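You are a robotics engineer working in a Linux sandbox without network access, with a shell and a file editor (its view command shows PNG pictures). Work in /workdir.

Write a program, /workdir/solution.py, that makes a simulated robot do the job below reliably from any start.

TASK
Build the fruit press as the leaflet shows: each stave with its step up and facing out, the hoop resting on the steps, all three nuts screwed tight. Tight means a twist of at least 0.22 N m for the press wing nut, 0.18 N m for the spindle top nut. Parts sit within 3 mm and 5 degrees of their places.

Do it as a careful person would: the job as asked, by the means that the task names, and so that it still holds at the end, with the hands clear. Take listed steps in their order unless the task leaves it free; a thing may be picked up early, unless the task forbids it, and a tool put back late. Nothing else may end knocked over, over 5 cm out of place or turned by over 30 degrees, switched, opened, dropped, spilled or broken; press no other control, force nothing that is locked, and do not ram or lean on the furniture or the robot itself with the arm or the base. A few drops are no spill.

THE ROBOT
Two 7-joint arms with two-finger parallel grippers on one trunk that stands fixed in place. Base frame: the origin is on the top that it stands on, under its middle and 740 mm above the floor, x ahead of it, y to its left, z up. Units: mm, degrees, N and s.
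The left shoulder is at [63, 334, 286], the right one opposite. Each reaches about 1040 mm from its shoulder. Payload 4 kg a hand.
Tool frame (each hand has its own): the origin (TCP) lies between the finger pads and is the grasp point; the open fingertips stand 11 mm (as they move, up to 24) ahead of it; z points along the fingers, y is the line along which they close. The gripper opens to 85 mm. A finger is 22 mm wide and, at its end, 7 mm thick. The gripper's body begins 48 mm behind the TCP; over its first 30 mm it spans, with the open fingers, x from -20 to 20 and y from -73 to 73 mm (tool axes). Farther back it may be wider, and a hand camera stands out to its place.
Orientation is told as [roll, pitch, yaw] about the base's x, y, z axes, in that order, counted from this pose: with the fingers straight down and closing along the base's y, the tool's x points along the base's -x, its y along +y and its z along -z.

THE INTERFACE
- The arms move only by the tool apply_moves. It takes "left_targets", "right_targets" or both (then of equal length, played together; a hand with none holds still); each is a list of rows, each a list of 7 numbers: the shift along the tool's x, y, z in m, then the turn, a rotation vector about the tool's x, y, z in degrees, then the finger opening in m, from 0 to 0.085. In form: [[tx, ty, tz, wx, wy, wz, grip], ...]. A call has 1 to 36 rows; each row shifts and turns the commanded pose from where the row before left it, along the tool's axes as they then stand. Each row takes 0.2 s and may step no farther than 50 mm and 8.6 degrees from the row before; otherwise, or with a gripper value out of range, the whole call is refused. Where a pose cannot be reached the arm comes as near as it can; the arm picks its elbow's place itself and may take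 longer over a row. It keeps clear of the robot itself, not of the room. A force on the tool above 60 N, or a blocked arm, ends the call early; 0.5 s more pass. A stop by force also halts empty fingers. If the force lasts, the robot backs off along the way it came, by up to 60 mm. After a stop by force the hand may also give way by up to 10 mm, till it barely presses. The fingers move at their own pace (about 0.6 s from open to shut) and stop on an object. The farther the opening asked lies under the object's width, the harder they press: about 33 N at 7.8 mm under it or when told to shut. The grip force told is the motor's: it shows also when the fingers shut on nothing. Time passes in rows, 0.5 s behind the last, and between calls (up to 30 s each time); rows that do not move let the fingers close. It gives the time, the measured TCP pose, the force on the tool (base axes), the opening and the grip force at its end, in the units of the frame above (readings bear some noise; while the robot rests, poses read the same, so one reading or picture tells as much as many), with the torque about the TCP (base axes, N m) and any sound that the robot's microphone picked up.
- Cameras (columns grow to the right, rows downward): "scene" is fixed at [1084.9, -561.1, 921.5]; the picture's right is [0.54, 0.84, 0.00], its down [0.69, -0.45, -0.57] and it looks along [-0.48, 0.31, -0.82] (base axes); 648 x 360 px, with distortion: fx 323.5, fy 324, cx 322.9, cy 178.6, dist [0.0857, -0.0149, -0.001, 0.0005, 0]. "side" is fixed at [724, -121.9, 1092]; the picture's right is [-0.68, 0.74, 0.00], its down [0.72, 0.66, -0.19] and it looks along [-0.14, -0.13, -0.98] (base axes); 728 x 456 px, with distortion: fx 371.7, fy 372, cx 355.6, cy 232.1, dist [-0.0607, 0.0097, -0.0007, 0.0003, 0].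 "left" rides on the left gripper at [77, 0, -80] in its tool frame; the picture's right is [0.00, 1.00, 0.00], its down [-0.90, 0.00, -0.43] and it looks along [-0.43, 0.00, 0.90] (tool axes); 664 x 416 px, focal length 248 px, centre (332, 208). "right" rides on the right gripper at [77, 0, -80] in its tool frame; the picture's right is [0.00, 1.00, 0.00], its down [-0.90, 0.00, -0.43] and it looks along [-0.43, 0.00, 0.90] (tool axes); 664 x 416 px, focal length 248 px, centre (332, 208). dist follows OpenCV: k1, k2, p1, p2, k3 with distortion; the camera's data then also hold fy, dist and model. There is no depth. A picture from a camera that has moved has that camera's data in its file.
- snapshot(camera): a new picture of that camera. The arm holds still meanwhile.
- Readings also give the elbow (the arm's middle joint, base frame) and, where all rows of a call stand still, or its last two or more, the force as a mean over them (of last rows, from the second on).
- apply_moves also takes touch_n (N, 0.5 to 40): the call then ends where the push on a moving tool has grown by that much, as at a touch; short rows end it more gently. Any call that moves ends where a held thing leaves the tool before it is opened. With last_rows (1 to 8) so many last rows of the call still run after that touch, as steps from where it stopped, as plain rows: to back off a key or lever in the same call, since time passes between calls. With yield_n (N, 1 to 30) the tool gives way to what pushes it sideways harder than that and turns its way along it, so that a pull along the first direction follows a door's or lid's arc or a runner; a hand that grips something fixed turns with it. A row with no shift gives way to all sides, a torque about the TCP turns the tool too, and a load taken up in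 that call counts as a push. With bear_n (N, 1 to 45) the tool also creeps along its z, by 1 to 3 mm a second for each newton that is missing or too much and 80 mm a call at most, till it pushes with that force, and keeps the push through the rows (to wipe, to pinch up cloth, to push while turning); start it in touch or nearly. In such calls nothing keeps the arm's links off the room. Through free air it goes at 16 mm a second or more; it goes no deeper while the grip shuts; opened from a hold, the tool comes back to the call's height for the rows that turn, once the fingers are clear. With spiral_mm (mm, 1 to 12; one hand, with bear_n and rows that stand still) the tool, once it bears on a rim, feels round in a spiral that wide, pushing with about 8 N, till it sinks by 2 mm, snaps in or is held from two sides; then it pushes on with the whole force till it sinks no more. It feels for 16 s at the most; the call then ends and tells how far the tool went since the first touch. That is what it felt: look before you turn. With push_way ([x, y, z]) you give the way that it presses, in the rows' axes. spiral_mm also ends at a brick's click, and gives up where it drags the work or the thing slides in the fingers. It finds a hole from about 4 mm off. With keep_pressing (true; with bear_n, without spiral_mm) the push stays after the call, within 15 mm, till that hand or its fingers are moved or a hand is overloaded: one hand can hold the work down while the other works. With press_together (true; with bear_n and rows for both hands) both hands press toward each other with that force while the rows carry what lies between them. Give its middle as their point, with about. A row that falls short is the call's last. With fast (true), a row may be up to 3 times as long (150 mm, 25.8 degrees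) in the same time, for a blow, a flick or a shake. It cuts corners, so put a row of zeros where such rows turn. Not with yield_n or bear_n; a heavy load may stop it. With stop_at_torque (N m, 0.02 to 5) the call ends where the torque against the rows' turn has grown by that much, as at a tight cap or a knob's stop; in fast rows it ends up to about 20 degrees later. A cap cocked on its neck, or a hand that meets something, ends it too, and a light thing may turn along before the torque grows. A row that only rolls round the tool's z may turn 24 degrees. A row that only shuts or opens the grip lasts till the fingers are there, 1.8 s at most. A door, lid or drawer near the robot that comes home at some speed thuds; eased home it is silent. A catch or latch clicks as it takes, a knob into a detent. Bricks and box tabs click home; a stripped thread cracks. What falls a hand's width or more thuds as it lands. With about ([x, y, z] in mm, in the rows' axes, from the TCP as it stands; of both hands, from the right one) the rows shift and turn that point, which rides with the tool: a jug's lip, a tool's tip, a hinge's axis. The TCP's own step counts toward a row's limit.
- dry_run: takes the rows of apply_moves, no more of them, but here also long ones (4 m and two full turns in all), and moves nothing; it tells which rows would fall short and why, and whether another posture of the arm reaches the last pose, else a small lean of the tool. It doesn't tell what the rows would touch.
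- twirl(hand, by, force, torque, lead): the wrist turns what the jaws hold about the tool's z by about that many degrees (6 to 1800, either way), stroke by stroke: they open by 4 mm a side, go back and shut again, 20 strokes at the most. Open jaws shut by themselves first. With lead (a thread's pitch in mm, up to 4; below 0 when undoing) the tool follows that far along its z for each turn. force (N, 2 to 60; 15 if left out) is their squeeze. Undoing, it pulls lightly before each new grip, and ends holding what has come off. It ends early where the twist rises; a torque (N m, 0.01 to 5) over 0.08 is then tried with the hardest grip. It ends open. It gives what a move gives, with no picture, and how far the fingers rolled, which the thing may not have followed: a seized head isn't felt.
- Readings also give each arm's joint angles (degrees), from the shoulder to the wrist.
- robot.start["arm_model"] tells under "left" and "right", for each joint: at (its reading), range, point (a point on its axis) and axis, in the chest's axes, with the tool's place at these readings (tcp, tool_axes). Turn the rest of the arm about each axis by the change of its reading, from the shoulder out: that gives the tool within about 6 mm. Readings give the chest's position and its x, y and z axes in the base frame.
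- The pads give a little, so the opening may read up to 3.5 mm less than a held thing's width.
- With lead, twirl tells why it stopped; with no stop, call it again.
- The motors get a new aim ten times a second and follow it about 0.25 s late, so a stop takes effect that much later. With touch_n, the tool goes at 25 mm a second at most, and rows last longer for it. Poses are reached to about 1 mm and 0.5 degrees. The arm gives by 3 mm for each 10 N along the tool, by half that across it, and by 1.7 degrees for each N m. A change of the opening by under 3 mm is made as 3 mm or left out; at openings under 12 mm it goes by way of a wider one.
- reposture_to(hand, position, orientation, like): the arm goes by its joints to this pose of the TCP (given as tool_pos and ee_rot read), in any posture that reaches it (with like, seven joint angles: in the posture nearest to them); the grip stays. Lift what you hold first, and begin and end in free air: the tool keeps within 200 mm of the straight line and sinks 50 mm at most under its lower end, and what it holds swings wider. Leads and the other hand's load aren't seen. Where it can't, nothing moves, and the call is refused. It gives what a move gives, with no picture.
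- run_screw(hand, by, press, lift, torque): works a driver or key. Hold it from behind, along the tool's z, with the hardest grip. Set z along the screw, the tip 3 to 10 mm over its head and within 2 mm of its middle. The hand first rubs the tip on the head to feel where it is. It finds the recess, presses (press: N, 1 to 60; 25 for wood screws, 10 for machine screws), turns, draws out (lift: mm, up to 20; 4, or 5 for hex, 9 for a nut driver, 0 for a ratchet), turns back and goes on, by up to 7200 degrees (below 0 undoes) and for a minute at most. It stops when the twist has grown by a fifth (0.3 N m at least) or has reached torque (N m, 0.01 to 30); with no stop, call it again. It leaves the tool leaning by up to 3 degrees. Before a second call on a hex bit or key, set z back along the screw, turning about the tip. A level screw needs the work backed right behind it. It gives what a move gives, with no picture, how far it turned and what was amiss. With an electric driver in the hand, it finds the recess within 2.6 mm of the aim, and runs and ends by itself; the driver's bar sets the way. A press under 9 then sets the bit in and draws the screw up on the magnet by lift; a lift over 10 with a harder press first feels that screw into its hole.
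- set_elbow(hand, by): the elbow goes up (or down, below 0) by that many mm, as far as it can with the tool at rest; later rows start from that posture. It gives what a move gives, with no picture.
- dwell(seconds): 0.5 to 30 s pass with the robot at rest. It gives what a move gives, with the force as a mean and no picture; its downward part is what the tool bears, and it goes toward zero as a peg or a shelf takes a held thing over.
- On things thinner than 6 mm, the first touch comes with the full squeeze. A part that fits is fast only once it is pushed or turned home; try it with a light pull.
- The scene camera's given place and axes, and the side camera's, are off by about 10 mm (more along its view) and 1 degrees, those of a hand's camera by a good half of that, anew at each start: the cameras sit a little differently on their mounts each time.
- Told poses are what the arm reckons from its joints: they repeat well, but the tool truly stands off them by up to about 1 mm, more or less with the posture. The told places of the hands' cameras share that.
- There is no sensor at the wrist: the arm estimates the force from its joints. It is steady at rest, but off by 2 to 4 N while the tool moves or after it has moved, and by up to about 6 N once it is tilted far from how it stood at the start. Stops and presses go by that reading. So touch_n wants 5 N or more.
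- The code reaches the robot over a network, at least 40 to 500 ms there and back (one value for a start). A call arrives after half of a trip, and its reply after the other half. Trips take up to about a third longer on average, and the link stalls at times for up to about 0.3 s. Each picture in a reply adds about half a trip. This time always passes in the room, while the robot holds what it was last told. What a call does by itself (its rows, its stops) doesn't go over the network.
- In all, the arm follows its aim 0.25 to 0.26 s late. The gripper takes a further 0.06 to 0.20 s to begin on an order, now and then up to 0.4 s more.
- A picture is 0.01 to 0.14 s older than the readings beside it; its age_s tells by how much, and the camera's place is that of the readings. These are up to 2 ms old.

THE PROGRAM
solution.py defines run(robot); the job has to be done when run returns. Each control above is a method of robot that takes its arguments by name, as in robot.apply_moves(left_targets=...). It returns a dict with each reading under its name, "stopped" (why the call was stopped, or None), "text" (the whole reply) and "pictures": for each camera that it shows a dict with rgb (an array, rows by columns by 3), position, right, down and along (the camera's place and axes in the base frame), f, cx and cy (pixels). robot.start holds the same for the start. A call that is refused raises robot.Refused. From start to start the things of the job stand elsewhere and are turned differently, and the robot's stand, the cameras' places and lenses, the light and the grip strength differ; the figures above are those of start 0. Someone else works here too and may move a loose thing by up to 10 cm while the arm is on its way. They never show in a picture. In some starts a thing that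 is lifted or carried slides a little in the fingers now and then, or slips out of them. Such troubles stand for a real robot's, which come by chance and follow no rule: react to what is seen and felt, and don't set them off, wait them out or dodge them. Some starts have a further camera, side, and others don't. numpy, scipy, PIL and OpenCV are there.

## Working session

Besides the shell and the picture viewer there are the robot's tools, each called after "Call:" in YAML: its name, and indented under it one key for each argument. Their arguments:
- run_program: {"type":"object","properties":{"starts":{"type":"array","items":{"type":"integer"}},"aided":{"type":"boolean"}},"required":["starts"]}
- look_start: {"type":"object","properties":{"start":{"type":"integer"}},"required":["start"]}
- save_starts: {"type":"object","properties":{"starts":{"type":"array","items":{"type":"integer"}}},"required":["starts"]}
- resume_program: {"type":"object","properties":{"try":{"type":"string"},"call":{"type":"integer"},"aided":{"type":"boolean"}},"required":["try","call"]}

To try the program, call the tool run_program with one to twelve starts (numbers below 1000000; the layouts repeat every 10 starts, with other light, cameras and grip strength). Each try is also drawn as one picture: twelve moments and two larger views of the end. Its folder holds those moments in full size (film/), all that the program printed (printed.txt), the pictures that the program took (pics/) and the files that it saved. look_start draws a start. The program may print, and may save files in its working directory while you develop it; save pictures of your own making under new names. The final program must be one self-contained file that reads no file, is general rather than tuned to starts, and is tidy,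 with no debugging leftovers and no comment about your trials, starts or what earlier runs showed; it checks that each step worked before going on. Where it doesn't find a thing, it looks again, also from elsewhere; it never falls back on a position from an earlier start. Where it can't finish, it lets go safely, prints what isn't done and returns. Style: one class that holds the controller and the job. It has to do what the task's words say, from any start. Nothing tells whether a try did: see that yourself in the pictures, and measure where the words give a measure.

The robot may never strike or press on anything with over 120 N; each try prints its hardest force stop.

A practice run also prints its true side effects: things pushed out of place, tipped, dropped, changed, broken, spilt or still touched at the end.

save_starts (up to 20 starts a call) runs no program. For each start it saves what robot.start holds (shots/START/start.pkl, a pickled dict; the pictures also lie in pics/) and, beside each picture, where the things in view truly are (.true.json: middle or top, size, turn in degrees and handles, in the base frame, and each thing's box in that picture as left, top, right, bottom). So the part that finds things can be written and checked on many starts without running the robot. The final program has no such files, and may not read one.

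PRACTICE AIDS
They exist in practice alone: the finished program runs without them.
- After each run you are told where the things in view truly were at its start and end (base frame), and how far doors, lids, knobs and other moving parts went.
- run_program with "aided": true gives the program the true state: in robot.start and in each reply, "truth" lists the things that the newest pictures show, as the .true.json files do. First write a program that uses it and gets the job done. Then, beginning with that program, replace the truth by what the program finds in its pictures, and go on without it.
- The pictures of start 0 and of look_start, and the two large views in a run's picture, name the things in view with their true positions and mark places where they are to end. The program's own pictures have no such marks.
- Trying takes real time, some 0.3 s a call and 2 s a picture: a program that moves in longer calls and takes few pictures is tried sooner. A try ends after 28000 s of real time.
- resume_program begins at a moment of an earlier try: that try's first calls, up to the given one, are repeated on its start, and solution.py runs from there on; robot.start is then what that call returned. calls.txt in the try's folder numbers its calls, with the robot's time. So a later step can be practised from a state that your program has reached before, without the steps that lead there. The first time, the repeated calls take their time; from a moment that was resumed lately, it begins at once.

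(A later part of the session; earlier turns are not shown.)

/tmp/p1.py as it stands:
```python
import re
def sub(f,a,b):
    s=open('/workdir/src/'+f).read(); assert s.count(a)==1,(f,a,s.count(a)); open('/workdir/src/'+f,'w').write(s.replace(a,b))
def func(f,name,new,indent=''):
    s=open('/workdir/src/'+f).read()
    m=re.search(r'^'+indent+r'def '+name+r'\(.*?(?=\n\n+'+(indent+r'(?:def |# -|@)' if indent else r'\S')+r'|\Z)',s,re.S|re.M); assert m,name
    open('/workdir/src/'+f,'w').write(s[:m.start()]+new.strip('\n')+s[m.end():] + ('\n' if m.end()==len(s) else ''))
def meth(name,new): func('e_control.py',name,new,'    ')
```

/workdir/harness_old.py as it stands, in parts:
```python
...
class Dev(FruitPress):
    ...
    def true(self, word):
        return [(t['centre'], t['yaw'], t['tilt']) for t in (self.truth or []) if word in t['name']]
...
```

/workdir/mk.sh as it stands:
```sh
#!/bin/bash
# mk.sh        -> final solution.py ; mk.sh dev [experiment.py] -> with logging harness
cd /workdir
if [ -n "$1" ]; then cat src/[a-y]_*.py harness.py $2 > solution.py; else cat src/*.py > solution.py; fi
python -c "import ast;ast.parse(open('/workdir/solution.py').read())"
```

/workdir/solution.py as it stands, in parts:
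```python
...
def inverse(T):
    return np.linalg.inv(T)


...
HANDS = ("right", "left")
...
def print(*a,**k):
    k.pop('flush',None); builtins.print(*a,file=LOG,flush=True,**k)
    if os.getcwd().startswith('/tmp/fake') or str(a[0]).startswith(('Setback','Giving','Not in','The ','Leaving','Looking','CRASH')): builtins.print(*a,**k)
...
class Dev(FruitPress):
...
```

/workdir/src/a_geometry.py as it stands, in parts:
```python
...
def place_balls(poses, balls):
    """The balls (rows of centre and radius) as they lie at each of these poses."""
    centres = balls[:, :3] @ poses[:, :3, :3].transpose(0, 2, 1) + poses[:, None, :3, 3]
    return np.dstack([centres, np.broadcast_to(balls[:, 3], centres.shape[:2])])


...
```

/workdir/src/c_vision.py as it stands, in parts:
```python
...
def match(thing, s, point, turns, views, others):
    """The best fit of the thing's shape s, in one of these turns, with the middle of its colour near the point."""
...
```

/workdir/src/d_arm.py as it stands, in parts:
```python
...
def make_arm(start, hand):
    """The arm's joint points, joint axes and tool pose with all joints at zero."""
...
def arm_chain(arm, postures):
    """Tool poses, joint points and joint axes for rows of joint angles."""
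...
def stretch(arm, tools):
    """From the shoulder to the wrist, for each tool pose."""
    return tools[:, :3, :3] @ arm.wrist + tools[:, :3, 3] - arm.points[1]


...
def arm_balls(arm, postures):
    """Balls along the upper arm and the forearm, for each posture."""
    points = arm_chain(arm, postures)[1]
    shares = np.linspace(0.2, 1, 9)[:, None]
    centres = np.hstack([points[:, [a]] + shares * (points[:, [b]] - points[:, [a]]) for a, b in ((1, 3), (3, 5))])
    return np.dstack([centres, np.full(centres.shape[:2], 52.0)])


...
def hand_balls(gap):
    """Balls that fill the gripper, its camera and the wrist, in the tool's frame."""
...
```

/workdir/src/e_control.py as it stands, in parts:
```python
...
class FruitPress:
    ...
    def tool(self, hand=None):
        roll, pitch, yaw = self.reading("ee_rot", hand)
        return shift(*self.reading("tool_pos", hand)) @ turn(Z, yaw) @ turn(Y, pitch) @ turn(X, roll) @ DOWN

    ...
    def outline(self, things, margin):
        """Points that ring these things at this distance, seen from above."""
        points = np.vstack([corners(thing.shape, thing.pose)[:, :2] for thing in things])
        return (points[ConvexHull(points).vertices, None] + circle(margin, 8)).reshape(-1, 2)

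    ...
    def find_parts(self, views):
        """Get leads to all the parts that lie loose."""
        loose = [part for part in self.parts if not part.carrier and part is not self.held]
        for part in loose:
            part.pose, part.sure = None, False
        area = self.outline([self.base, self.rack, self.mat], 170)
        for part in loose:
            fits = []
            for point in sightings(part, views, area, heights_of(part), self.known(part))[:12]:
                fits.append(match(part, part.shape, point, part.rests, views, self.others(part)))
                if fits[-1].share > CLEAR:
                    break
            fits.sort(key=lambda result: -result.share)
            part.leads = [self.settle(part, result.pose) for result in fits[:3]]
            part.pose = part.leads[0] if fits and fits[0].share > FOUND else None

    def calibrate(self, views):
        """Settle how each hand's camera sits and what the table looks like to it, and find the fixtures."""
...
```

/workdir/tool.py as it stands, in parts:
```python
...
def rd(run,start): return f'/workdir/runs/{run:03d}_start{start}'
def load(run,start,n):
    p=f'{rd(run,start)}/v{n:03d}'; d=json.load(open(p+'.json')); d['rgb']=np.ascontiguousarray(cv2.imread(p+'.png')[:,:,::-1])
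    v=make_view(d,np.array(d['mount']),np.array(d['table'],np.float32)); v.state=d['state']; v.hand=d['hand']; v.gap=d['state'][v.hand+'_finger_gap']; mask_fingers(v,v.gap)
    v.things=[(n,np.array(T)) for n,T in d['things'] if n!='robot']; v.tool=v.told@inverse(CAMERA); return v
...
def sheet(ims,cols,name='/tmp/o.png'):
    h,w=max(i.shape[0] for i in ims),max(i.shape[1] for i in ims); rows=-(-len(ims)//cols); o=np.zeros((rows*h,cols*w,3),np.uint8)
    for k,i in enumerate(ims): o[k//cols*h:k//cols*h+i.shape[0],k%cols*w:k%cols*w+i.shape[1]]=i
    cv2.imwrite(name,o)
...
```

View /tmp/o.png

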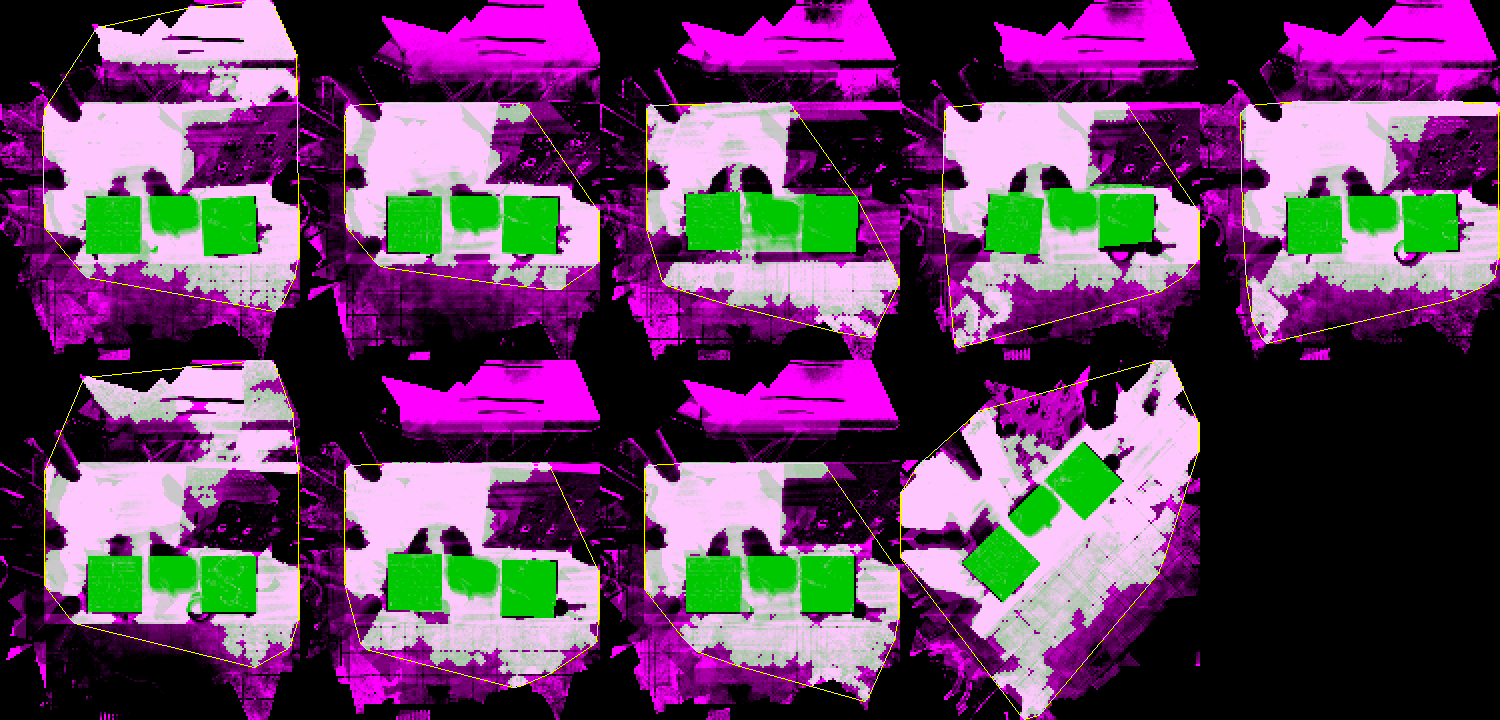

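```bash
cd /workdir && export OMP_NUM_THREADS=1 && cat > /tmp/e2.py <<'EOF'
exec(open('/tmp/p1.py').read())
sub('e_control.py',"        area = self.outline([self.base, self.rack, self.mat], 170)\n","        area = self.outline([self.stand, *self.fixtures], 160)\n")
EOF
python /tmp/e2.py; ./mk.sh dev; cat > t30.py <<'EOF'
"""offline: finder on run 021 first surveys"""
import os,sys,glob,json,pickle,time
os.makedirs('/tmp/fake',exist_ok=True); os.chdir('/tmp/fake'); sys.path.insert(0,'/workdir')
from solution import *
import tool
run=int(sys.argv[1])
for s in map(int,sys.argv[2:]):
    st=pickle.load(open(f'/workdir/shots/{s%10}/start.pkl','rb')); d=Dev(Record(start=st)); t=time.time()
    n=0
    for l in open(tool.rd(run,s)+'/log.txt'):
        if 'match' in l: break
        n+=' snap ' in l
    vs=[tool.load(run,s,k) for k in range(n)]
    V={h:[v for v in vs if v.hand==h] for h in HANDS}
    for h in HANDS: d.mounts[h]=inverse(V[h][0].told)@V[h][0].pose
    print('START',s); d.calibrate(V); d.find_parts(vs); print('time',time.time()-t)
EOF
(python t30.py 21 40 41 42 43 44 > /tmp/a.txt 2>&1 &  python t30.py 21 45 47 48 49 > /tmp/b.txt 2>&1; wait); cat /tmp/a.txt /tmp/b.txt | grep -E "START|match|time|Error" | sed 's/      match //; s/rpy.*\] / /' | cut -c1-100
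```

```text
START 40
base near [570, -164, 30] 36t 0.45 n3754 [557.4, -174.4, 0.0]  3.5s
rack near [831, -215, 8] 45t 0.12 n3884 [770.1, -210.9, 0.0]  3.8s
rack near [264, -242, 8] 45t 0.41 n7467 [265.3, -225.1, 0.0]  6.5s
mat near [831, -215, 8] 36t 0.48 n846 [840.4, -236.1, 0.0]  1.3s
leaflet near [774, -188, 132] 60t 0.23 n317 [826.7, -136.3, 0.0]  2.7s
leaflet near [834, 82, 132] 60t 0.52 n295 [817.2, -39.7, 0.0]  1.0s
leaflet near [234, -308, 132] 60t 0.16 n587 [194.1, -369.7, 0.0]  4.4s
ring near [823, -164, 22] 20t 0.70 n1848 [827.8, -163.1, 6.4]  2.0s
hoop near [790, -320, 10] 1t 0.47 n1201 [775.5, -316.1, 5.9]  0.3s
plunger near [941, -267, 10] 1t 0.70 n620 [931.5, -267.9, 5.7]  0.3s
wing nut near [469, -348, 10] 27t 0.61 n1091 [475.1, -356.6, 8.7]  0.8s
wing nut near [177, -381, 10] 27t 0.40 n828 [179.2, -374.3, 6.9]  1.0s
bar near [264, -337, 22] 108t 0.63 n1101 [264.9, -334.9, 17.8]  2.2s
top nut near [156, -246, 22] 19t 0.26 n318 [163.8, -262.8, 31.3]  1.0s
top nut near [361, -240, 22] 19t 0.17 n426 [361.2, -238.1, 2.7]  1.1s
top nut near [199, -170, 10] 19t 0.17 n291 [191.2, -194.9, 17.6]  0.9s
top nut near [976, -359, 10] 19t 0.60 n287 [980.5, -358.0, 7.9]  0.5s
time 42.17398428916931
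START 41
base near [570, -164, 30] 36t 0.49 n3822 [560.6, -164.8, 0.0]  3.5s
rack near [835, -206, 8] 45t 0.14 n4097 [774.1, -202.5, 0.0]  4.1s
rack near [268, -233, 8] 45t 0.51 n7246 [266.7, -224.4, 0.0]  6.4s
rack near [970, 226, 8] 45t 0.22 n1527 [992.3, 93.8, 0.0]  2.3s
mat near [835, -206, 8] 36t 0.56 n888 [845.0, -230.1, 0.0]  1.3s
mat near [970, 226, 8] 36t 0.23 n447 [967.5, 352.6, 0.0]  0.8s
leaflet near [958, 121, 132] 60t 0.73 n229 [835.7, -30.7, 0.0]  0.4s
leaflet near [58, -299, 132] 60t 0.26 n697 [174.6, -165.7, 0.0]  3.3s
leaflet near [148, 211, 132] 60t 0.25 n198 [217.1, 415.7, 0.0]  2.7s
ring near [848, -151, 10] 20t 0.61 n2114 [839.3, -156.2, 5.0]  2.1s
hoop near [790, -332, 22] 1t 0.54 n1207 [792.1, -335.1, 5.5]  0.3s
plunger near [941, -267, 10] 1t 0.70 n674 [933.3, -270.7, 5.3]  0.3s
wing nut near [349, -383, 10] 27t 0.64 n962 [351.3, -391.9, 4.7]  1.0s
wing nut near [201, -224, 10] 27t 0.65 n592 [205.5, -235.3, 15.1]  1.0s
bar near [195, -350, 10] 108t 0.69 n1064 [197.4, -351.7, 5.2]  2.1s
top nut near [981, -361, 10] 19t 0.56 n271 [980.6, -361.1, 1.9]  0.5s
time 40.36145377159119
START 42
base near [570, -182, 30] 36t 0.48 n3778 [565.3, -189.7, 0.0]  3.3s
base near [84, 484, 30] 36t 0.31 n345 [42.0, 475.9, 0.0]  0.8s
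base near [480, 412, 30] 36t 0.13 n1994 [493.7, 479.1, 0.0]  1.7s
rack near [838, -204, 8] 45t 0.21 n2458 [832.8, -71.7, 0.0]  3.7s
rack near [244, -231, 8] 45t 0.45 n7593 [262.6, -205.3, 0.0]  6.3s
mat near [838, -204, 8] 36t 0.54 n948 [845.8, -223.2, 0.0]  1.4s
leaflet near [811, 36, 132] 60t 0.62 n347 [827.2, -47.9, 0.0]  1.2s
ring near [836, -151, 22] 20t 0.58 n2322 [837.7, -149.1, 10.1]  2.4s
hoop near [106, 496, 22] 1t 0.17 n518 [140.4, 518.5, 8.6]  0.1s
hoop near [778, -296, 22] 1t 0.50 n1279 [772.5, -297.3, 7.4]  0.3s
plunger near [987, -345, 10] 1t 0.54 n611 [975.1, -346.7, 6.9]  0.2s
wing nut near [137, -282, 10] 27t 0.67 n639 [143.8, -275.7, 12.8]  1.1s
wing nut near [392, -336, 10] 27t 0.67 n1045 [404.1, -334.6, 14.9]  0.8s
bar near [256, -352, 10] 108t 0.64 n1198 [259.5, -349.3, 5.7]  2.0s
top nut near [197, -156, 10] 19t 0.41 n433 [184.3, -160.1, 20.1]  1.0s
top nut near [311, -222, 22] 19t 0.25 n376 [314.7, -248.0, 25.9]  1.1s
top nut near [360, -222, 22] 19t 0.26 n423 [376.7, -212.0, 9.3]  1.4s
top nut near [256, -156, 22] 19t 0.24 n389 [260.2, -170.2, 16.1]  1.4s
top nut near [305, -151, 10] 19t 0.23 n334 [310.7, -166.5, 11.2]  1.1s
top nut near [207, -227, 22] 19t 0.19 n337 [215.3, -243.4, 26.5]  1.2s
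top nut near [256, -222, 22] 19t 0.18 n322 [251.3, -217.3, 2.3]  1.1s
top nut near [158, -227, 22] 19t 0.33 n419 [155.6, -231.0, 28.0]  1.1s
top nut near [1165, 12, 22] 19t 0.60 n127 [1152.8, 12.8, 5.9]  0.2s
time 43.21434164047241
START 43
base near [570, -164, 30] 36t 0.40 n3798 [555.5, -158.4, 0.0]  3.6s
rack near [804, -199, 8] 45t 0.15 n2201 [818.6, -70.2, 0.0]  3.9s
rack near [264, -253, 8] 45t 0.35 n7475 [267.8, -222.7, 0.0]  6.6s
mat near [804, -199, 8] 36t 0.31 n785 [826.0, -168.9, 0.0]  1.3s
leaflet near [834, 68, 132] 60t 0.65 n235 [837.7, -48.7, 0.0]  1.0s
leaflet near [114, -352, 132] 60t 0.11 n628 [178.7, -334.0, 0.0]  3.7s
leaflet near [144, 218, 132] 60t 0.24 n105 [218.1, 409.2, 0.0]  2.7s
ring near [823, -139, 10] 20t 0.65 n1757 [815.9, -146.4, 6.8]  1.5s
hoop near [790, -356, 22] 1t 0.50 n1382 [784.4, -353.9, 7.7]  0.3s
plunger near [956, -345, 10] 1t 0.66 n680 [946.9, -341.8, 6.9]  0.3s
wing nut near [364, -334, 22] 27t 0.49 n885 [366.4, -343.0, 5.9]  0.9s
wing nut near [123, -214, 10] 27t 0.33 n429 [115.8, -211.1, 4.4]  1.0s
bar near [254, -334, 22] 108t 0.61 n1017 [256.9, -333.2, 16.0]  2.4s
top nut near [199, -165, 10] 19t 0.21 n392 [192.5, -181.2, 5.9]  0.9s
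top nut near [364, -247, 22] 19t 0.24 n373 [358.8, -249.1, 11.3]  1.2s
top nut near [950, -148, 22] 19t 0.53 n348 [951.1, -147.3, 8.1]  0.4s
time 40.397828102111816
START 44
base near [552, -164, 30] 36t 0.57 n3909 [550.3, -168.3, 0.0]  3.6s
rack near [826, -209, 8] 45t 0.18 n2489 [855.6, -77.7, 0.0]  4.0s
rack near [286, -236, 8] 45t 0.51 n7511 [268.3, -225.7, 0.0]  6.3s
mat near [826, -209, 8] 36t 0.65 n853 [846.2, -222.8, 0.0]  1.4s
leaflet near [829, 58, 132] 60t 0.53 n367 [823.9, -58.9, 0.0]  1.2s
leaflet near [769, -182, 132] 60t 0.25 n316 [809.7, -71.3, 0.0]  2.7s
leaflet near [259, -272, 132] 60t 0.18 n677 [168.3, -162.7, 0.0]  4.8s
ring near [836, -139, 10] 20t 0.71 n2091 [833.3, -149.1, 8.0]  1.5s
hoop near [718, -356, 22] 1t 0.62 n1544 [718.9, -359.1, 4.2]  0.4s
plunger near [941, -259, 10] 1t 0.63 n755 [935.1, -255.7, 7.7]  0.2s
wing nut near [413, -309, 10] 27t 0.67 n1096 [414.7, -299.4, 7.4]  1.0s
wing nut near [380, -125, 10] 27t 0.73 n1094 [376.5, -126.2, 16.3]  1.0s
bar near [250, -353, 10] 108t 0.62 n1171 [251.9, -347.8, 14.3]  3.0s
top nut near [206, -173, 22] 19t 0.30 n480 [194.1, -194.3, 32.8]  1.2s
top nut near [972, -146, 10] 19t 0.56 n251 [974.4, -146.8, 4.5]  0.5s
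time 41.297311305999756
START 45
base near [552, -164, 30] 36t 0.49 n4006 [550.2, -168.8, 0.0]  3.5s
rack near [853, -236, 8] 45t 0.13 n4251 [766.3, -238.2, 0.0]  4.0s
rack near [286, -236, 8] 45t 0.49 n7384 [270.6, -221.3, 0.0]  6.3s
mat near [853, -236, 8] 36t 0.60 n838 [835.4, -229.3, 0.0]  1.3s
leaflet near [829, 28, 132] 60t 0.51 n363 [805.5, -53.4, 0.0]  1.2s
leaflet near [259, -272, 132] 60t 0.15 n726 [188.2, -219.9, 0.0]  4.6s
leaflet near [139, 208, 132] 60t 0.26 n185 [218.4, 412.9, 0.0]  3.2s
ring near [836, -164, 10] 20t 0.70 n1805 [825.7, -156.0, 7.1]  1.4s
hoop near [682, -356, 22] 1t 0.58 n1557 [684.0, -352.9, 4.2]  0.4s
plunger near [831, -275, 10] 1t 0.70 n724 [826.6, -276.7, 7.5]  0.4s
wing nut near [134, -257, 10] 27t 0.39 n571 [134.8, -266.0, 27.6]  1.2s
wing nut near [139, -338, 10] 27t 0.60 n912 [137.1, -338.4, 15.8]  1.1s
wing nut near [134, -257, 10] 27t 0.39 n571 [134.8, -266.0, 27.6]  1.1s
bar near [322, -392, 10] 108t 0.60 n1489 [319.9, -396.0, 12.3]  2.5s
top nut near [166, -235, 22] 19t 0.28 n398 [162.1, -243.6, 25.2]  1.0s
top nut near [371, -241, 10] 19t 0.28 n412 [388.4, -232.3, 9.7]  1.0s
top nut near [209, -170, 10] 19t 0.28 n315 [218.8, -184.4, 13.1]  1.0s
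top nut near [829, -230, 10] 19t 0.19 n220 [830.5, -238.1, 15.0]  0.6s
top nut near [317, -241, 10] 19t 0.07 n99 [324.2, -239.3, 1.7]  0.9s
top nut near [322, -170, 10] 19t 0.26 n336 [321.6, -186.7, 9.6]  1.0s
top nut near [220, -235, 22] 19t 0.32 n215 [233.2, -249.2, 8.8]  1.1s
top nut near [932, -381, 10] 19t 0.24 n263 [940.1, -377.4, -9.1]  0.4s
top nut near [-1, 56, 22] 19t 0.17 n238 [3.9, 30.4, 36.7]  0.7s
top nut near [269, -241, 22] 19t 0.33 n310 [263.5, -243.6, 32.6]  0.7s
top nut near [899, -160, 22] 19t 0.34 n143 [919.9, -166.6, 4.9]  0.4s
top nut near [1153, -52, 10] 19t 0.75 n127 [1152.6, -19.6, 11.1]  0.2s
time 50.087239503860474
START 47
base near [552, -182, 30] 36t 0.53 n3853 [552.2, -182.7, 0.0]  3.5s
rack near [850, -250, 8] 45t 0.16 n3011 [818.0, -116.3, 0.0]  3.9s
rack near [283, -223, 8] 45t 0.51 n7666 [268.5, -210.1, 0.0]  6.4s
mat near [850, -250, 8] 36t 0.58 n874 [836.7, -249.3, 0.0]  1.3s
leaflet near [856, 74, 132] 60t 0.57 n297 [820.7, -54.1, 0.0]  0.8s
leaflet near [256, -286, 132] 60t 0.21 n930 [247.3, -66.9, 0.0]  4.7s
leaflet near [166, 224, 132] 60t 0.25 n266 [265.0, 372.7, 0.0]  3.3s
ring near [860, -168, 10] 20t 0.69 n2166 [851.6, -172.0, 7.5]  1.7s
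hoop near [766, -324, 22] 1t 0.58 n1175 [765.3, -324.3, 6.7]  0.3s
plunger near [987, -341, 10] 1t 0.47 n554 [986.6, -342.7, -7.4]  0.1s
wing nut near [137, -253, 22] 27t 0.64 n856 [129.8, -254.2, 7.6]  0.9s
wing nut near [289, -367, 10] 27t 0.67 n852 [297.5, -362.1, 7.1]  0.8s
bar near [268, -318, 22] 108t 0.70 n1085 [267.2, -319.9, 17.3]  2.2s
top nut near [850, -345, 22] 19t 0.61 n415 [852.6, -346.2, 7.5]  0.7s
time 38.914539098739624
START 48
base near [552, -164, 30] 36t 0.55 n3939 [549.7, -168.1, 0.0]  3.5s
base near [84, 484, 30] 36t 0.30 n331 [42.0, 491.1, 0.0]  0.8s
rack near [852, -236, 8] 45t 0.14 n2703 [831.7, -103.1, 0.0]  3.9s
rack near [285, -236, 8] 45t 0.51 n7446 [264.8, -224.1, 0.0]  6.7s
rack near [987, 169, 8] 45t 0.22 n1418 [1023.7, 106.8, 0.0]  1.6s
mat near [852, -236, 8] 36t 0.56 n848 [834.9, -228.9, 0.0]  1.3s
mat near [987, 169, 8] 36t 0.28 n318 [940.1, 171.0, 0.0]  0.5s
leaflet near [828, 88, 132] 60t 0.64 n235 [810.2, -30.5, 0.0]  0.5s
leaflet near [258, -302, 132] 60t 0.14 n648 [215.3, -399.1, 0.0]  4.0s
ring near [873, -151, 22] 20t 0.72 n2018 [873.7, -154.1, 7.5]  2.0s
hoop near [754, -332, 22] 1t 0.50 n1437 [753.0, -332.5, 7.7]  0.5s
plunger near [987, -361, 10] 1t 0.48 n595 [979.8, -359.2, -2.3]  0.2s
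wing nut near [450, -354, 10] 27t 0.71 n1111 [459.2, -358.8, 7.8]  0.9s
wing nut near [391, -150, 10] 27t 0.67 n1169 [391.5, -141.7, 16.9]  1.4s
bar near [235, -349, 10] 108t 0.62 n1030 [238.7, -345.9, 14.1]  2.4s
top nut near [869, -360, 22] 19t 0.60 n434 [870.4, -362.0, 7.9]  0.6s
time 38.54519271850586
START 49
base near [372, 142, 30] 36t 0.55 n2654 [367.3, 130.3, 0.0]  2.6s
rack near [608, 290, 8] 45t 0.18 n3679 [508.6, 386.5, 0.0]  4.0s
rack near [203, -142, 8] 45t 0.50 n5929 [199.6, -118.7, 0.0]  5.5s
mat near [608, 290, 8] 36t 0.64 n859 [613.1, 286.8, 0.0]  1.2s
leaflet near [578, 221, 132] 60t 0.21 n414 [642.7, 342.0, 0.0]  2.7s
leaflet near [248, -169, 132] 60t 0.15 n731 [243.4, -281.9, 0.0]  4.4s
    print('START',s); d.calibrate(V); d.find_parts(vs); print('time',time.time()-t)
TypeError: 'NoneType' object is not subscriptable
```

```bash
cd /workdir && export OMP_NUM_THREADS=1 && cat > /tmp/t.py <<'EOF'
import sys; sys.path.insert(0,'/workdir')
from tool import *
ims=[cv2.imread(f'/workdir/shots/{n}/pics/{f}') for n in (9,6) for f in sorted(os.listdir(f'/workdir/shots/{n}/pics')) if f.endswith('.png')]
print([f for n in (9,6) for f in sorted(os.listdir(f'/workdir/shots/{n}/pics')) if f.endswith('.png')])
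sheet(ims,3)
import glob
for f in sorted(glob.glob('/workdir/shots/9/pics/*true.json')):
    d=json.load(open(f)); print(f,[ (t['name'],t.get('centre'),t.get('size')) for t in (d if isinstance(d,list) else d['things']) if 'stave' not in t['name']])
EOF
python /tmp/t.py
```

```text
['000_left.png', '000_right.png', '000_scene.png', '000_side.png', '000_left.png', '000_right.png', '000_scene.png', '000_side.png']
/workdir/shots/9/pics/000_left.true.json [('fruit press base', [374.0, 122.0, 102.0], [223.0, 186.0, 203.0]), ('slotted foot ring', [552.0, 332.0, 17.0], [191.0, 122.0, 17.0]), ('press basket hoop', [616.0, 183.0, 21.0], [112.0, 112.0, 26.0]), ('pressing plunger', [747.0, 371.0, 51.0], [79.0, 79.0, 92.0]), ('press beam with spindle', [122.0, -44.0, 75.0], [196.0, 28.0, 129.0]), ('press turning bar', [298.0, -217.0, 14.0], [130.0, 28.0, 12.0])]
/workdir/shots/9/pics/000_right.true.json [('fruit press base', [374.0, 122.0, 102.0], [223.0, 186.0, 203.0]), ('slotted foot ring', [552.0, 332.0, 17.0], [191.0, 122.0, 17.0]), ('press basket hoop', [616.0, 183.0, 21.0], [112.0, 112.0, 26.0]), ('pressing plunger', [747.0, 371.0, 51.0], [79.0, 79.0, 92.0]), ('press beam with spindle', [122.0, -44.0, 75.0], [196.0, 28.0, 129.0]), ('press turning bar', [298.0, -217.0, 14.0], [130.0, 28.0, 12.0])]
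/workdir/shots/9/pics/000_scene.true.json [('fruit press base', [374.0, 122.0, 102.0], [223.0, 186.0, 203.0]), ('slotted foot ring', [552.0, 332.0, 17.0], [191.0, 122.0, 17.0]), ('press basket hoop', [616.0, 183.0, 21.0], [112.0, 112.0, 26.0]), ('pressing plunger', [747.0, 371.0, 51.0], [79.0, 79.0, 92.0]), ('press beam with spindle', [122.0, -44.0, 75.0], [196.0, 28.0, 129.0]), ('press turning bar', [298.0, -217.0, 14.0], [130.0, 28.0, 12.0])]
/workdir/shots/9/pics/000_side.true.json [('fruit press base', [374.0, 122.0, 102.0], [223.0, 186.0, 203.0]), ('slotted foot ring', [552.0, 332.0, 17.0], [191.0, 122.0, 17.0]), ('press basket hoop', [616.0, 183.0, 21.0], [112.0, 112.0, 26.0]), ('pressing plunger', [747.0, 371.0, 51.0], [79.0, 79.0, 92.0]), ('press beam with spindle', [122.0, -44.0, 75.0], [196.0, 28.0, 129.0]), ('press turning bar', [298.0, -217.0, 14.0], [130.0, 28.0, 12.0])]
```

View /tmp/o.png

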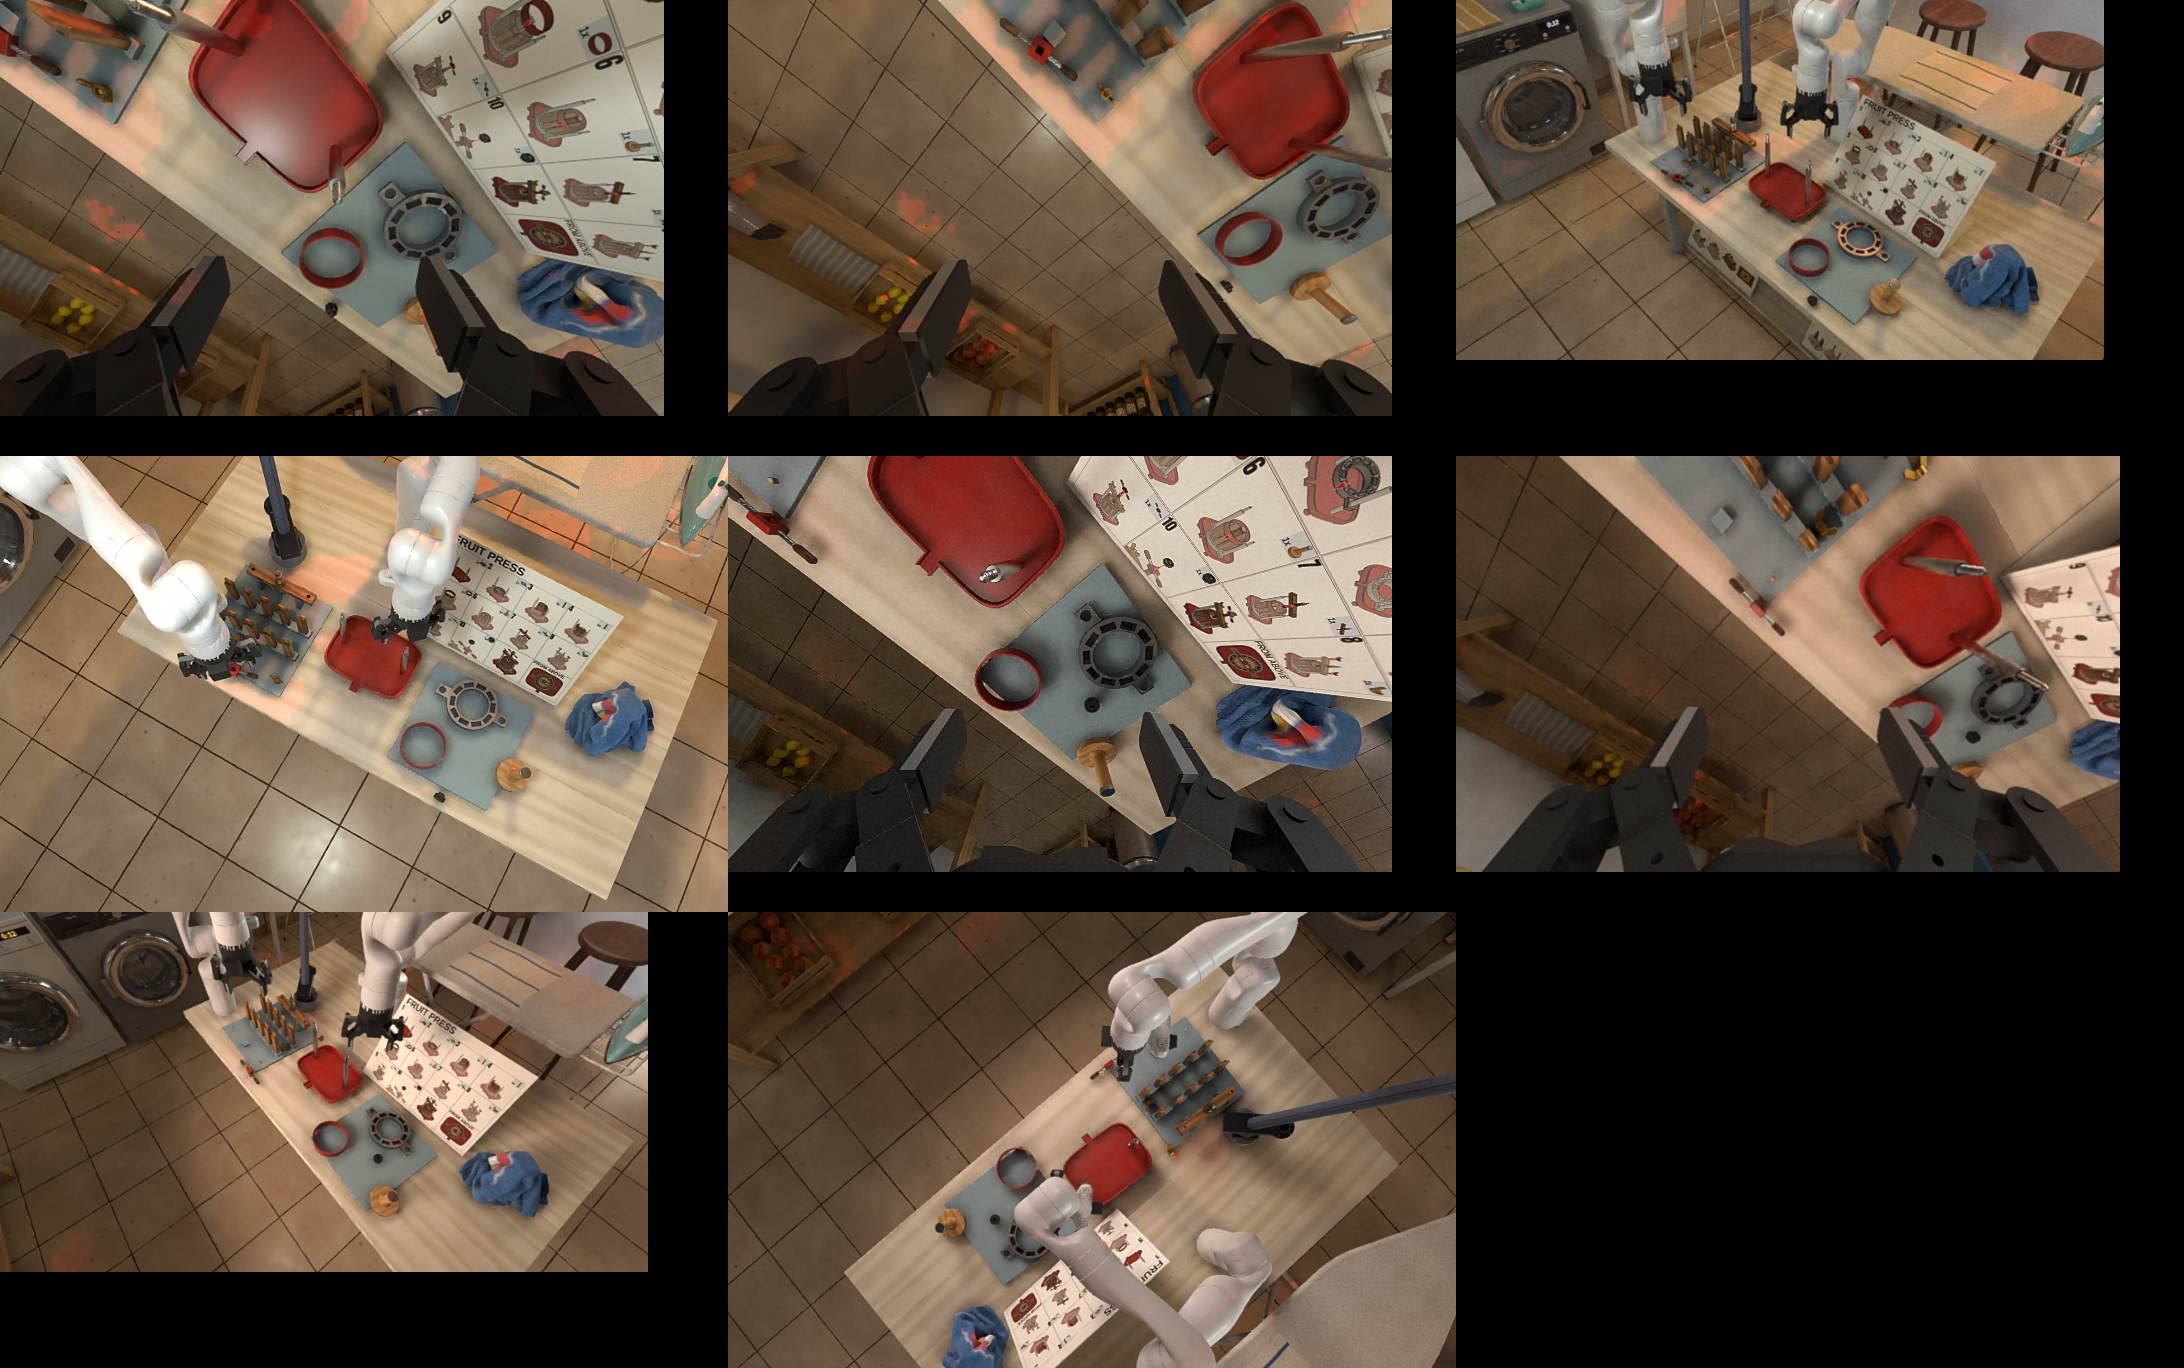

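```bash
cd /workdir && export OMP_NUM_THREADS=1 && grep -B1 -h "robot's body\|meet the" runs/021_*/log.txt runs/020_*/log.txt | cut -c1-330; cat > /tmp/t.py <<'EOF'
import sys,pickle; sys.path.insert(0,'/workdir')
from tool import *
st=pickle.load(open('/workdir/shots/1/start.pkl','rb')); arm=make_arm(st,'right')
def rep(q,gap):
    q=np.array([q],float); T,P,_=arm_chain(arm,q); b=place_balls(T,hand_balls(gap))[0]
    seg=np.linspace(P[0,1],P[0,3],43); ped=np.linspace(P[0,1]*(1,1,0),P[0,1],29)
    out=[]
    for S in (seg,ped):
        d=np.linalg.norm(b[:,None,:3]-S,axis=2)-b[:,3:]; i,j=np.unravel_index(d.argmin(),d.shape); out.append((round(d.min()),j*10))
    return T[0,:3,3],out
print(rep([-105,44,-70,115,-8,103,153],85)); print(rep([-64,5,-11,119,-11,104,-14],85))
# closest approaches that were allowed
rows=[]
for f in glob.glob('/workdir/runs/021_*/log.txt'):
    for l in open(f):
        m=re.match(r'#\d+ t\S+ r .* gap ([\d.]+) .*J \[(.*?)\]',l)
        if m:
            p,o=rep(list(map(int,m.group(2).split())),float(m.group(1))); rows.append((*o[0],*o[1],*p))
a=np.array(rows); print(a[np.argsort(a[:,0])[:15]]); print(a[np.argsort(a[:,2])[:15]])
EOF
python /tmp/t.py
```

```text
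#301 t707.3 r fetch.travel 24 at [ 147.4 -370.2  333.5] [ 49.1  60.3 -17.2] F [0.9 1.5 5.6] Tz 0.65 gap 56.0 0.0 J [-105   44  -70  115   -8  103  153] 
      >> ["right hand out of reach, approached as far as the arm can: row 18 (row 18: the arm would meet the robot's body; short by 17.0 mm and 0.0 degrees)"]
--
#303 t719.4 r fetch.travel 33 at [ 150.8 -352.6  326.6] [  0.2 -48.1 110.9] F [-2.2 -0.5  4.4] Tz -0.07 gap 33.9 0.0 J [-64   5 -11 119 -11 104 -14] 
      >> ["right hand out of reach, approached as far as the arm can: row 28 (row 28: the arm would meet the robot's body; short by 32.0 mm and 0.0 degrees)"]
--
#406 t782.5 r fetch.travel 7 at [ 148.1 -360.6   89.8] [ 15.5 -49.5  66.2] F [ 4.1 -2.3 -0.6] Tz 0.24 gap 20.9 0.1 J [-58  44  23 139 -29  58   5] 
      >> ["right hand out of reach, approached as far as the arm can: row 6 (row 6: the arm would meet the robot's body; short by 3.0 mm and 4.0 degrees)"]
--
#407 t813.3 r fetch.travel 2 at [ 148.1 -360.7   89.5] [ 15.5 -49.6  66.1] F [ 4.4 -2.5  0.2] Tz 0.36 gap 20.9 0.1 J [-58  44  23 139 -29  58   5] 
      >> ["right hand out of reach, approached as far as the arm can: row 1 (row 1: the arm would meet the robot's body; short by 5.0 mm and 5.0 degrees)"]
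--
#408 t844.2 r fetch.travel 2 at [ 148.1 -360.7   89.5] [ 15.5 -49.6  66.2] F [ 4.8 -2.6  0.3] Tz 0.4 gap 20.9 0.0 J [-58  44  23 139 -29  58   5] 
      >> ["right hand out of reach, approached as far as the arm can: row 1 (row 1: the arm would meet the robot's body; short by 5.0 mm and 5.0 degrees)"]
--
#409 t875.0 r fetch.travel 2 at [ 148.1 -360.7   89.5] [ 15.5 -49.6  66.2] F [ 4.7 -2.6  0.1] Tz 0.4 gap 20.9 0.1 J [-58  44  23 139 -29  58   5] 
      >> ["right hand out of reach, approached as far as the arm can: row 1 (row 1: the arm would meet the robot's body; short by 5.0 mm and 5.0 degrees)"]
--
#410 t905.9 r fetch.travel 2 at [ 148.1 -360.7   89.5] [ 15.5 -49.6  66.2] F [ 4.6 -2.7  0. ] Tz 0.38 gap 20.9 0.1 J [-58  44  23 139 -29  58   5] 
      >> ["right hand out of reach, approached as far as the arm can: row 1 (row 1: the arm would meet the robot's body; short by 5.0 mm and 5.0 degrees)"]
--
#411 t936.8 r fetch.travel 2 at [ 148.1 -360.7   89.5] [ 15.5 -49.6  66.1] F [ 4.7 -2.5 -0.1] Tz 0.38 gap 20.9 0.2 J [-58  44  23 139 -29  58   5] 
      >> ["right hand out of reach, approached as far as the arm can: row 1 (row 1: the arm would meet the robot's body; short by 5.0 mm and 5.0 degrees)"]
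--
#412 t967.6 r fetch.travel 2 at [ 148.1 -360.7   89.5] [ 15.5 -49.6  66.1] F [ 4.7 -2.6  0.1] Tz 0.39 gap 20.9 0.0 J [-58  44  23 139 -29  58   5] 
      >> ["right hand out of reach, approached as far as the arm can: row 1 (row 1: the arm would meet the robot's body; short by 5.0 mm and 5.0 degrees)"]
--
#413 t998.5 r fetch.travel 2 at [ 148.1 -360.7   89.5] [ 15.5 -49.6  66.2] F [ 4.8 -2.7  0.1] Tz 0.41 gap 20.9 0.1 J [-58  44  23 139 -29  58   5] 
      >> ["right hand out of reach, approached as far as the arm can: row 1 (row 1: the arm would meet the robot's body; short by 5.0 mm and 5.0 degrees)"]
--
#414 t1029.3 r fetch.travel 2 at [ 148.1 -360.7   89.5] [ 15.5 -49.6  66.2] F [ 4.8 -2.8  0.1] Tz 0.41 gap 20.9 0.0 J [-58  44  23 139 -29  58   5] 
      >> ["right hand out of reach, approached as far as the arm can: row 1 (row 1: the arm would meet the robot's body; short by 5.0 mm and 5.0 degrees)"]
--
#415 t1060.2 r fetch.travel 2 at [ 148.1 -360.7   89.5] [ 15.5 -49.6  66.2] F [ 4.9 -2.7  0.2] Tz 0.41 gap 20.9 0.0 J [-58  44  23 139 -29  58   5] 
      >> ["right hand out of reach, approached as far as the arm can: row 1 (row 1: the arm would meet the robot's body; short by 5.0 mm and 5.0 degrees)"]
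--
#416 t1091.0 r fetch.travel 2 at [ 148.1 -360.7   89.5] [ 15.5 -49.6  66.2] F [ 4.9 -2.6  0.1] Tz 0.41 gap 20.9 0.0 J [-58  44  23 139 -29  58   5] 
      >> ["right hand out of reach, approached as far as the arm can: row 1 (row 1: the arm would meet the robot's body; short by 5.0 mm and 5.0 degrees)"]
--
#417 t1121.9 r fetch.travel 2 at [ 148.1 -360.7   89.5] [ 15.5 -49.6  66.2] F [ 4.9 -2.8  0.3] Tz 0.4 gap 20.9 0.1 J [-58  44  23 139 -29  58   5] 
      >> ["right hand out of reach, approached as far as the arm can: row 1 (row 1: the arm would meet the robot's body; short by 5.0 mm and 5.0 degrees)"]
(array([ 148.8, -373.2,  332.7]), [(58, np.int64(50)), (78, np.int64(280))])
(array([ 147.4, -349.4,  328.2]), [(43, np.int64(50)), (63, np.int64(280))])
[[  60.    40.    70.   280.   147.4 -349.4  328.2]
 [  63.    40.    73.   280.   147.4 -349.4  328.2]
 [  64.    40.    77.   280.   148.8 -373.2  332.7]
 [  71.    40.    81.   280.   148.8 -373.2  332.7]
 [  90.    50.    92.   270.   197.3 -349.8  267.1]
 [ 104.     0.   104.   270.   260.7 -309.3  172.4]
 [ 104.     0.   104.   270.   260.7 -309.3  172.4]
 [ 108.     0.   100.   240.   166.2 -261.1  260.6]
 [ 111.     0.    95.   220.   180.2 -346.5  104.6]
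 [ 111.     0.    95.   220.   180.5 -344.4  104.6]
 [ 112.     0.    96.   220.   183.4 -346.6  104.3]
 [ 112.     0.    96.   220.   183.4 -346.6  104.3]
 [ 114.    10.   107.   130.   177.5 -373.7  161.4]
 [ 119.     0.   119.   280.   246.5 -255.4  208.3]
 [ 122.     0.   112.   230.   171.7 -258.6  252.9]]
[[ 149.    10.    66.    90.   148.4 -337.3   97.2]
 [  60.    40.    70.   280.   147.4 -349.4  328.2]
 [ 189.    30.    70.    40.   154.  -334.4   42.2]
 [ 189.    30.    70.    30.   154.  -334.4   42.2]
 [ 189.    30.    70.    40.   154.  -334.4   42.2]
 [ 159.    20.    72.    80.   155.6 -336.1   88.7]
 [  63.    40.    73.   280.   147.4 -349.4  328.2]
 [  64.    40.    77.   280.   148.8 -373.2  332.7]
 [ 181.    10.    77.    20.   155.4 -347.    36.9]
 [  71.    40.    81.   280.   148.8 -373.2  332.7]
 [ 146.     0.    82.    70.   112.5 -239.3   82.7]
 [ 150.     0.    83.    70.   156.2 -345.5   84.5]
 [ 147.    40.    83.    80.   184.7 -313.    69.3]
 [ 181.    10.    83.    30.   155.4 -347.    36.9]
 [ 181.    10.    83.    30.   155.4 -347.    36.9]]
```

```bash
cd /workdir && export OMP_NUM_THREADS=1 && cat > /tmp/t.py <<'EOF'
import sys,pickle; sys.path.insert(0,'/workdir')
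from tool import *
st=pickle.load(open('/workdir/shots/1/start.pkl','rb')); arm=make_arm(st,'right')
outline = np.array([(0, 0, z, 75) for z in (-40, -150, -250)] + [(60, 0, -130, 55)], float)
def rep(q):
    q=np.array([q],float); T,P,_=arm_chain(arm,q); b=place_balls(T,outline)[0]; u=arm_balls(arm,q)[0,:9]
    return (np.linalg.norm(b[:,None,:3]-u[:,:3],axis=2)-b[:,3:]-u[:,3]).min(axis=1),T[0,:3,3],np.linalg.norm(stretch(arm,T))
for q in ([-105,44,-70,115,-8,103,153],[-64,5,-11,119,-11,104,-14],[-58,44,23,139,-29,58,5]): print(rep(q))
rows=[]
for f in glob.glob('/workdir/runs/021_*/log.txt'):
    for l in open(f):
        m=re.match(r'#\d+ t\S+ r .* gap ([\d.]+) .*J \[(.*?)\]',l)
        if m:
            g,p,s=rep(list(map(int,m.group(2).split()))); rows.append((g.min(),*g,*p,s))
a=np.array(rows); print(a[np.argsort(a[:,0])[:30]])
EOF
python /tmp/t.py
```

```text
(array([ -2.4,  59.5, 120. ,  37.5]), array([ 148.8, -373.2,  332.7]), np.float64(393.2778000937352))
(array([-18.2,  44.3, 108.5,  90.1]), array([ 147.4, -349.4,  328.2]), np.float64(379.3795053706493))
(array([110. ,  66.6,  71.1, 142.5]), array([ 149.8, -355.9,   92.6]), np.float64(274.46936904657747))
[[ -18.2  -18.2   44.3  108.5   90.1  147.4 -349.4  328.2  379.4]
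 [ -18.2  -18.2   44.3  108.5   90.1  147.4 -349.4  328.2  379.4]
 [  -2.4   -2.4   59.5  120.    37.5  148.8 -373.2  332.7  393.3]
 [  -2.4   -2.4   59.5  120.    37.5  148.8 -373.2  332.7  393.3]
 [  33.6   33.6   67.2  112.3  128.5  166.2 -261.1  260.6  369.1]
 [  43.    43.    78.1  120.8   96.4  197.3 -349.8  267.1  378.7]
 [  43.9   43.9   72.   113.3  133.3  171.7 -258.6  252.9  364.2]
 [  43.9   43.9   72.   113.3  132.9  164.5 -248.9  251.6  364.6]
 [  48.5   48.5   74.7  114.3  136.6  174.5 -255.1  248.6  364.4]
 [  52.4   77.1   52.4   76.1  126.   177.5 -373.7  161.4  294.4]
 [  59.6  130.1   87.    87.    59.6  260.7 -309.3  172.4  291.3]
 [  59.6  130.1   87.    87.    59.6  260.7 -309.3  172.4  291.3]
 [  60.9   97.6   60.9   72.8  135.5  177.3 -375.5  130.   283. ]
 [  63.2  116.5   74.    77.7   63.2  180.2 -346.5  104.6  281.9]
 [  63.2  116.5   74.    77.7   63.2  180.5 -344.4  104.6  282. ]
 [  64.2  117.8   74.9   77.9   64.2  183.4 -346.6  104.3  281.9]
 [  64.2  117.8   74.9   77.9   64.2  183.4 -346.6  104.3  281.9]
 [  64.2  117.6   83.7   92.5   64.2  246.5 -255.4  208.3  303.9]
 [  66.3  101.5   66.3   77.8  140.5  181.5 -383.6  129.1  288.5]
 [  66.8  104.3   66.8   77.2  143.8  168.2 -242.4  145.4  288.6]
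 [  67.   138.    79.3   67.   158.8  164.6 -245.    90.9  261.2]
 [  69.    92.8   69.    89.5  145.3  164.2 -260.5  150.8  307.3]
 [  69.2   92.    69.2   89.9  145.6  165.1 -258.1  151.6  309.5]
 [  71.4  117.9   77.7   82.5   71.4  171.7 -376.7  105.4  286. ]
 [  71.5  118.    77.8   82.6   71.5  170.  -379.6  105.   286.1]
 [  71.8  117.    77.1   82.4   71.8  169.8 -375.4  105.7  286.1]
 [  71.8   96.5   71.8   90.6  146.8  166.2 -246.5  152.2  308.4]
 [  72.1  142.3   84.8   72.1  164.3  174.2 -241.5   90.5  266.7]
 [  72.6   92.7   72.6   93.6  149.4  171.1 -259.4  152.8  315.8]
 [  72.6   95.    72.6   92.6  147.7  167.1 -256.   152.4  310.5]]
```

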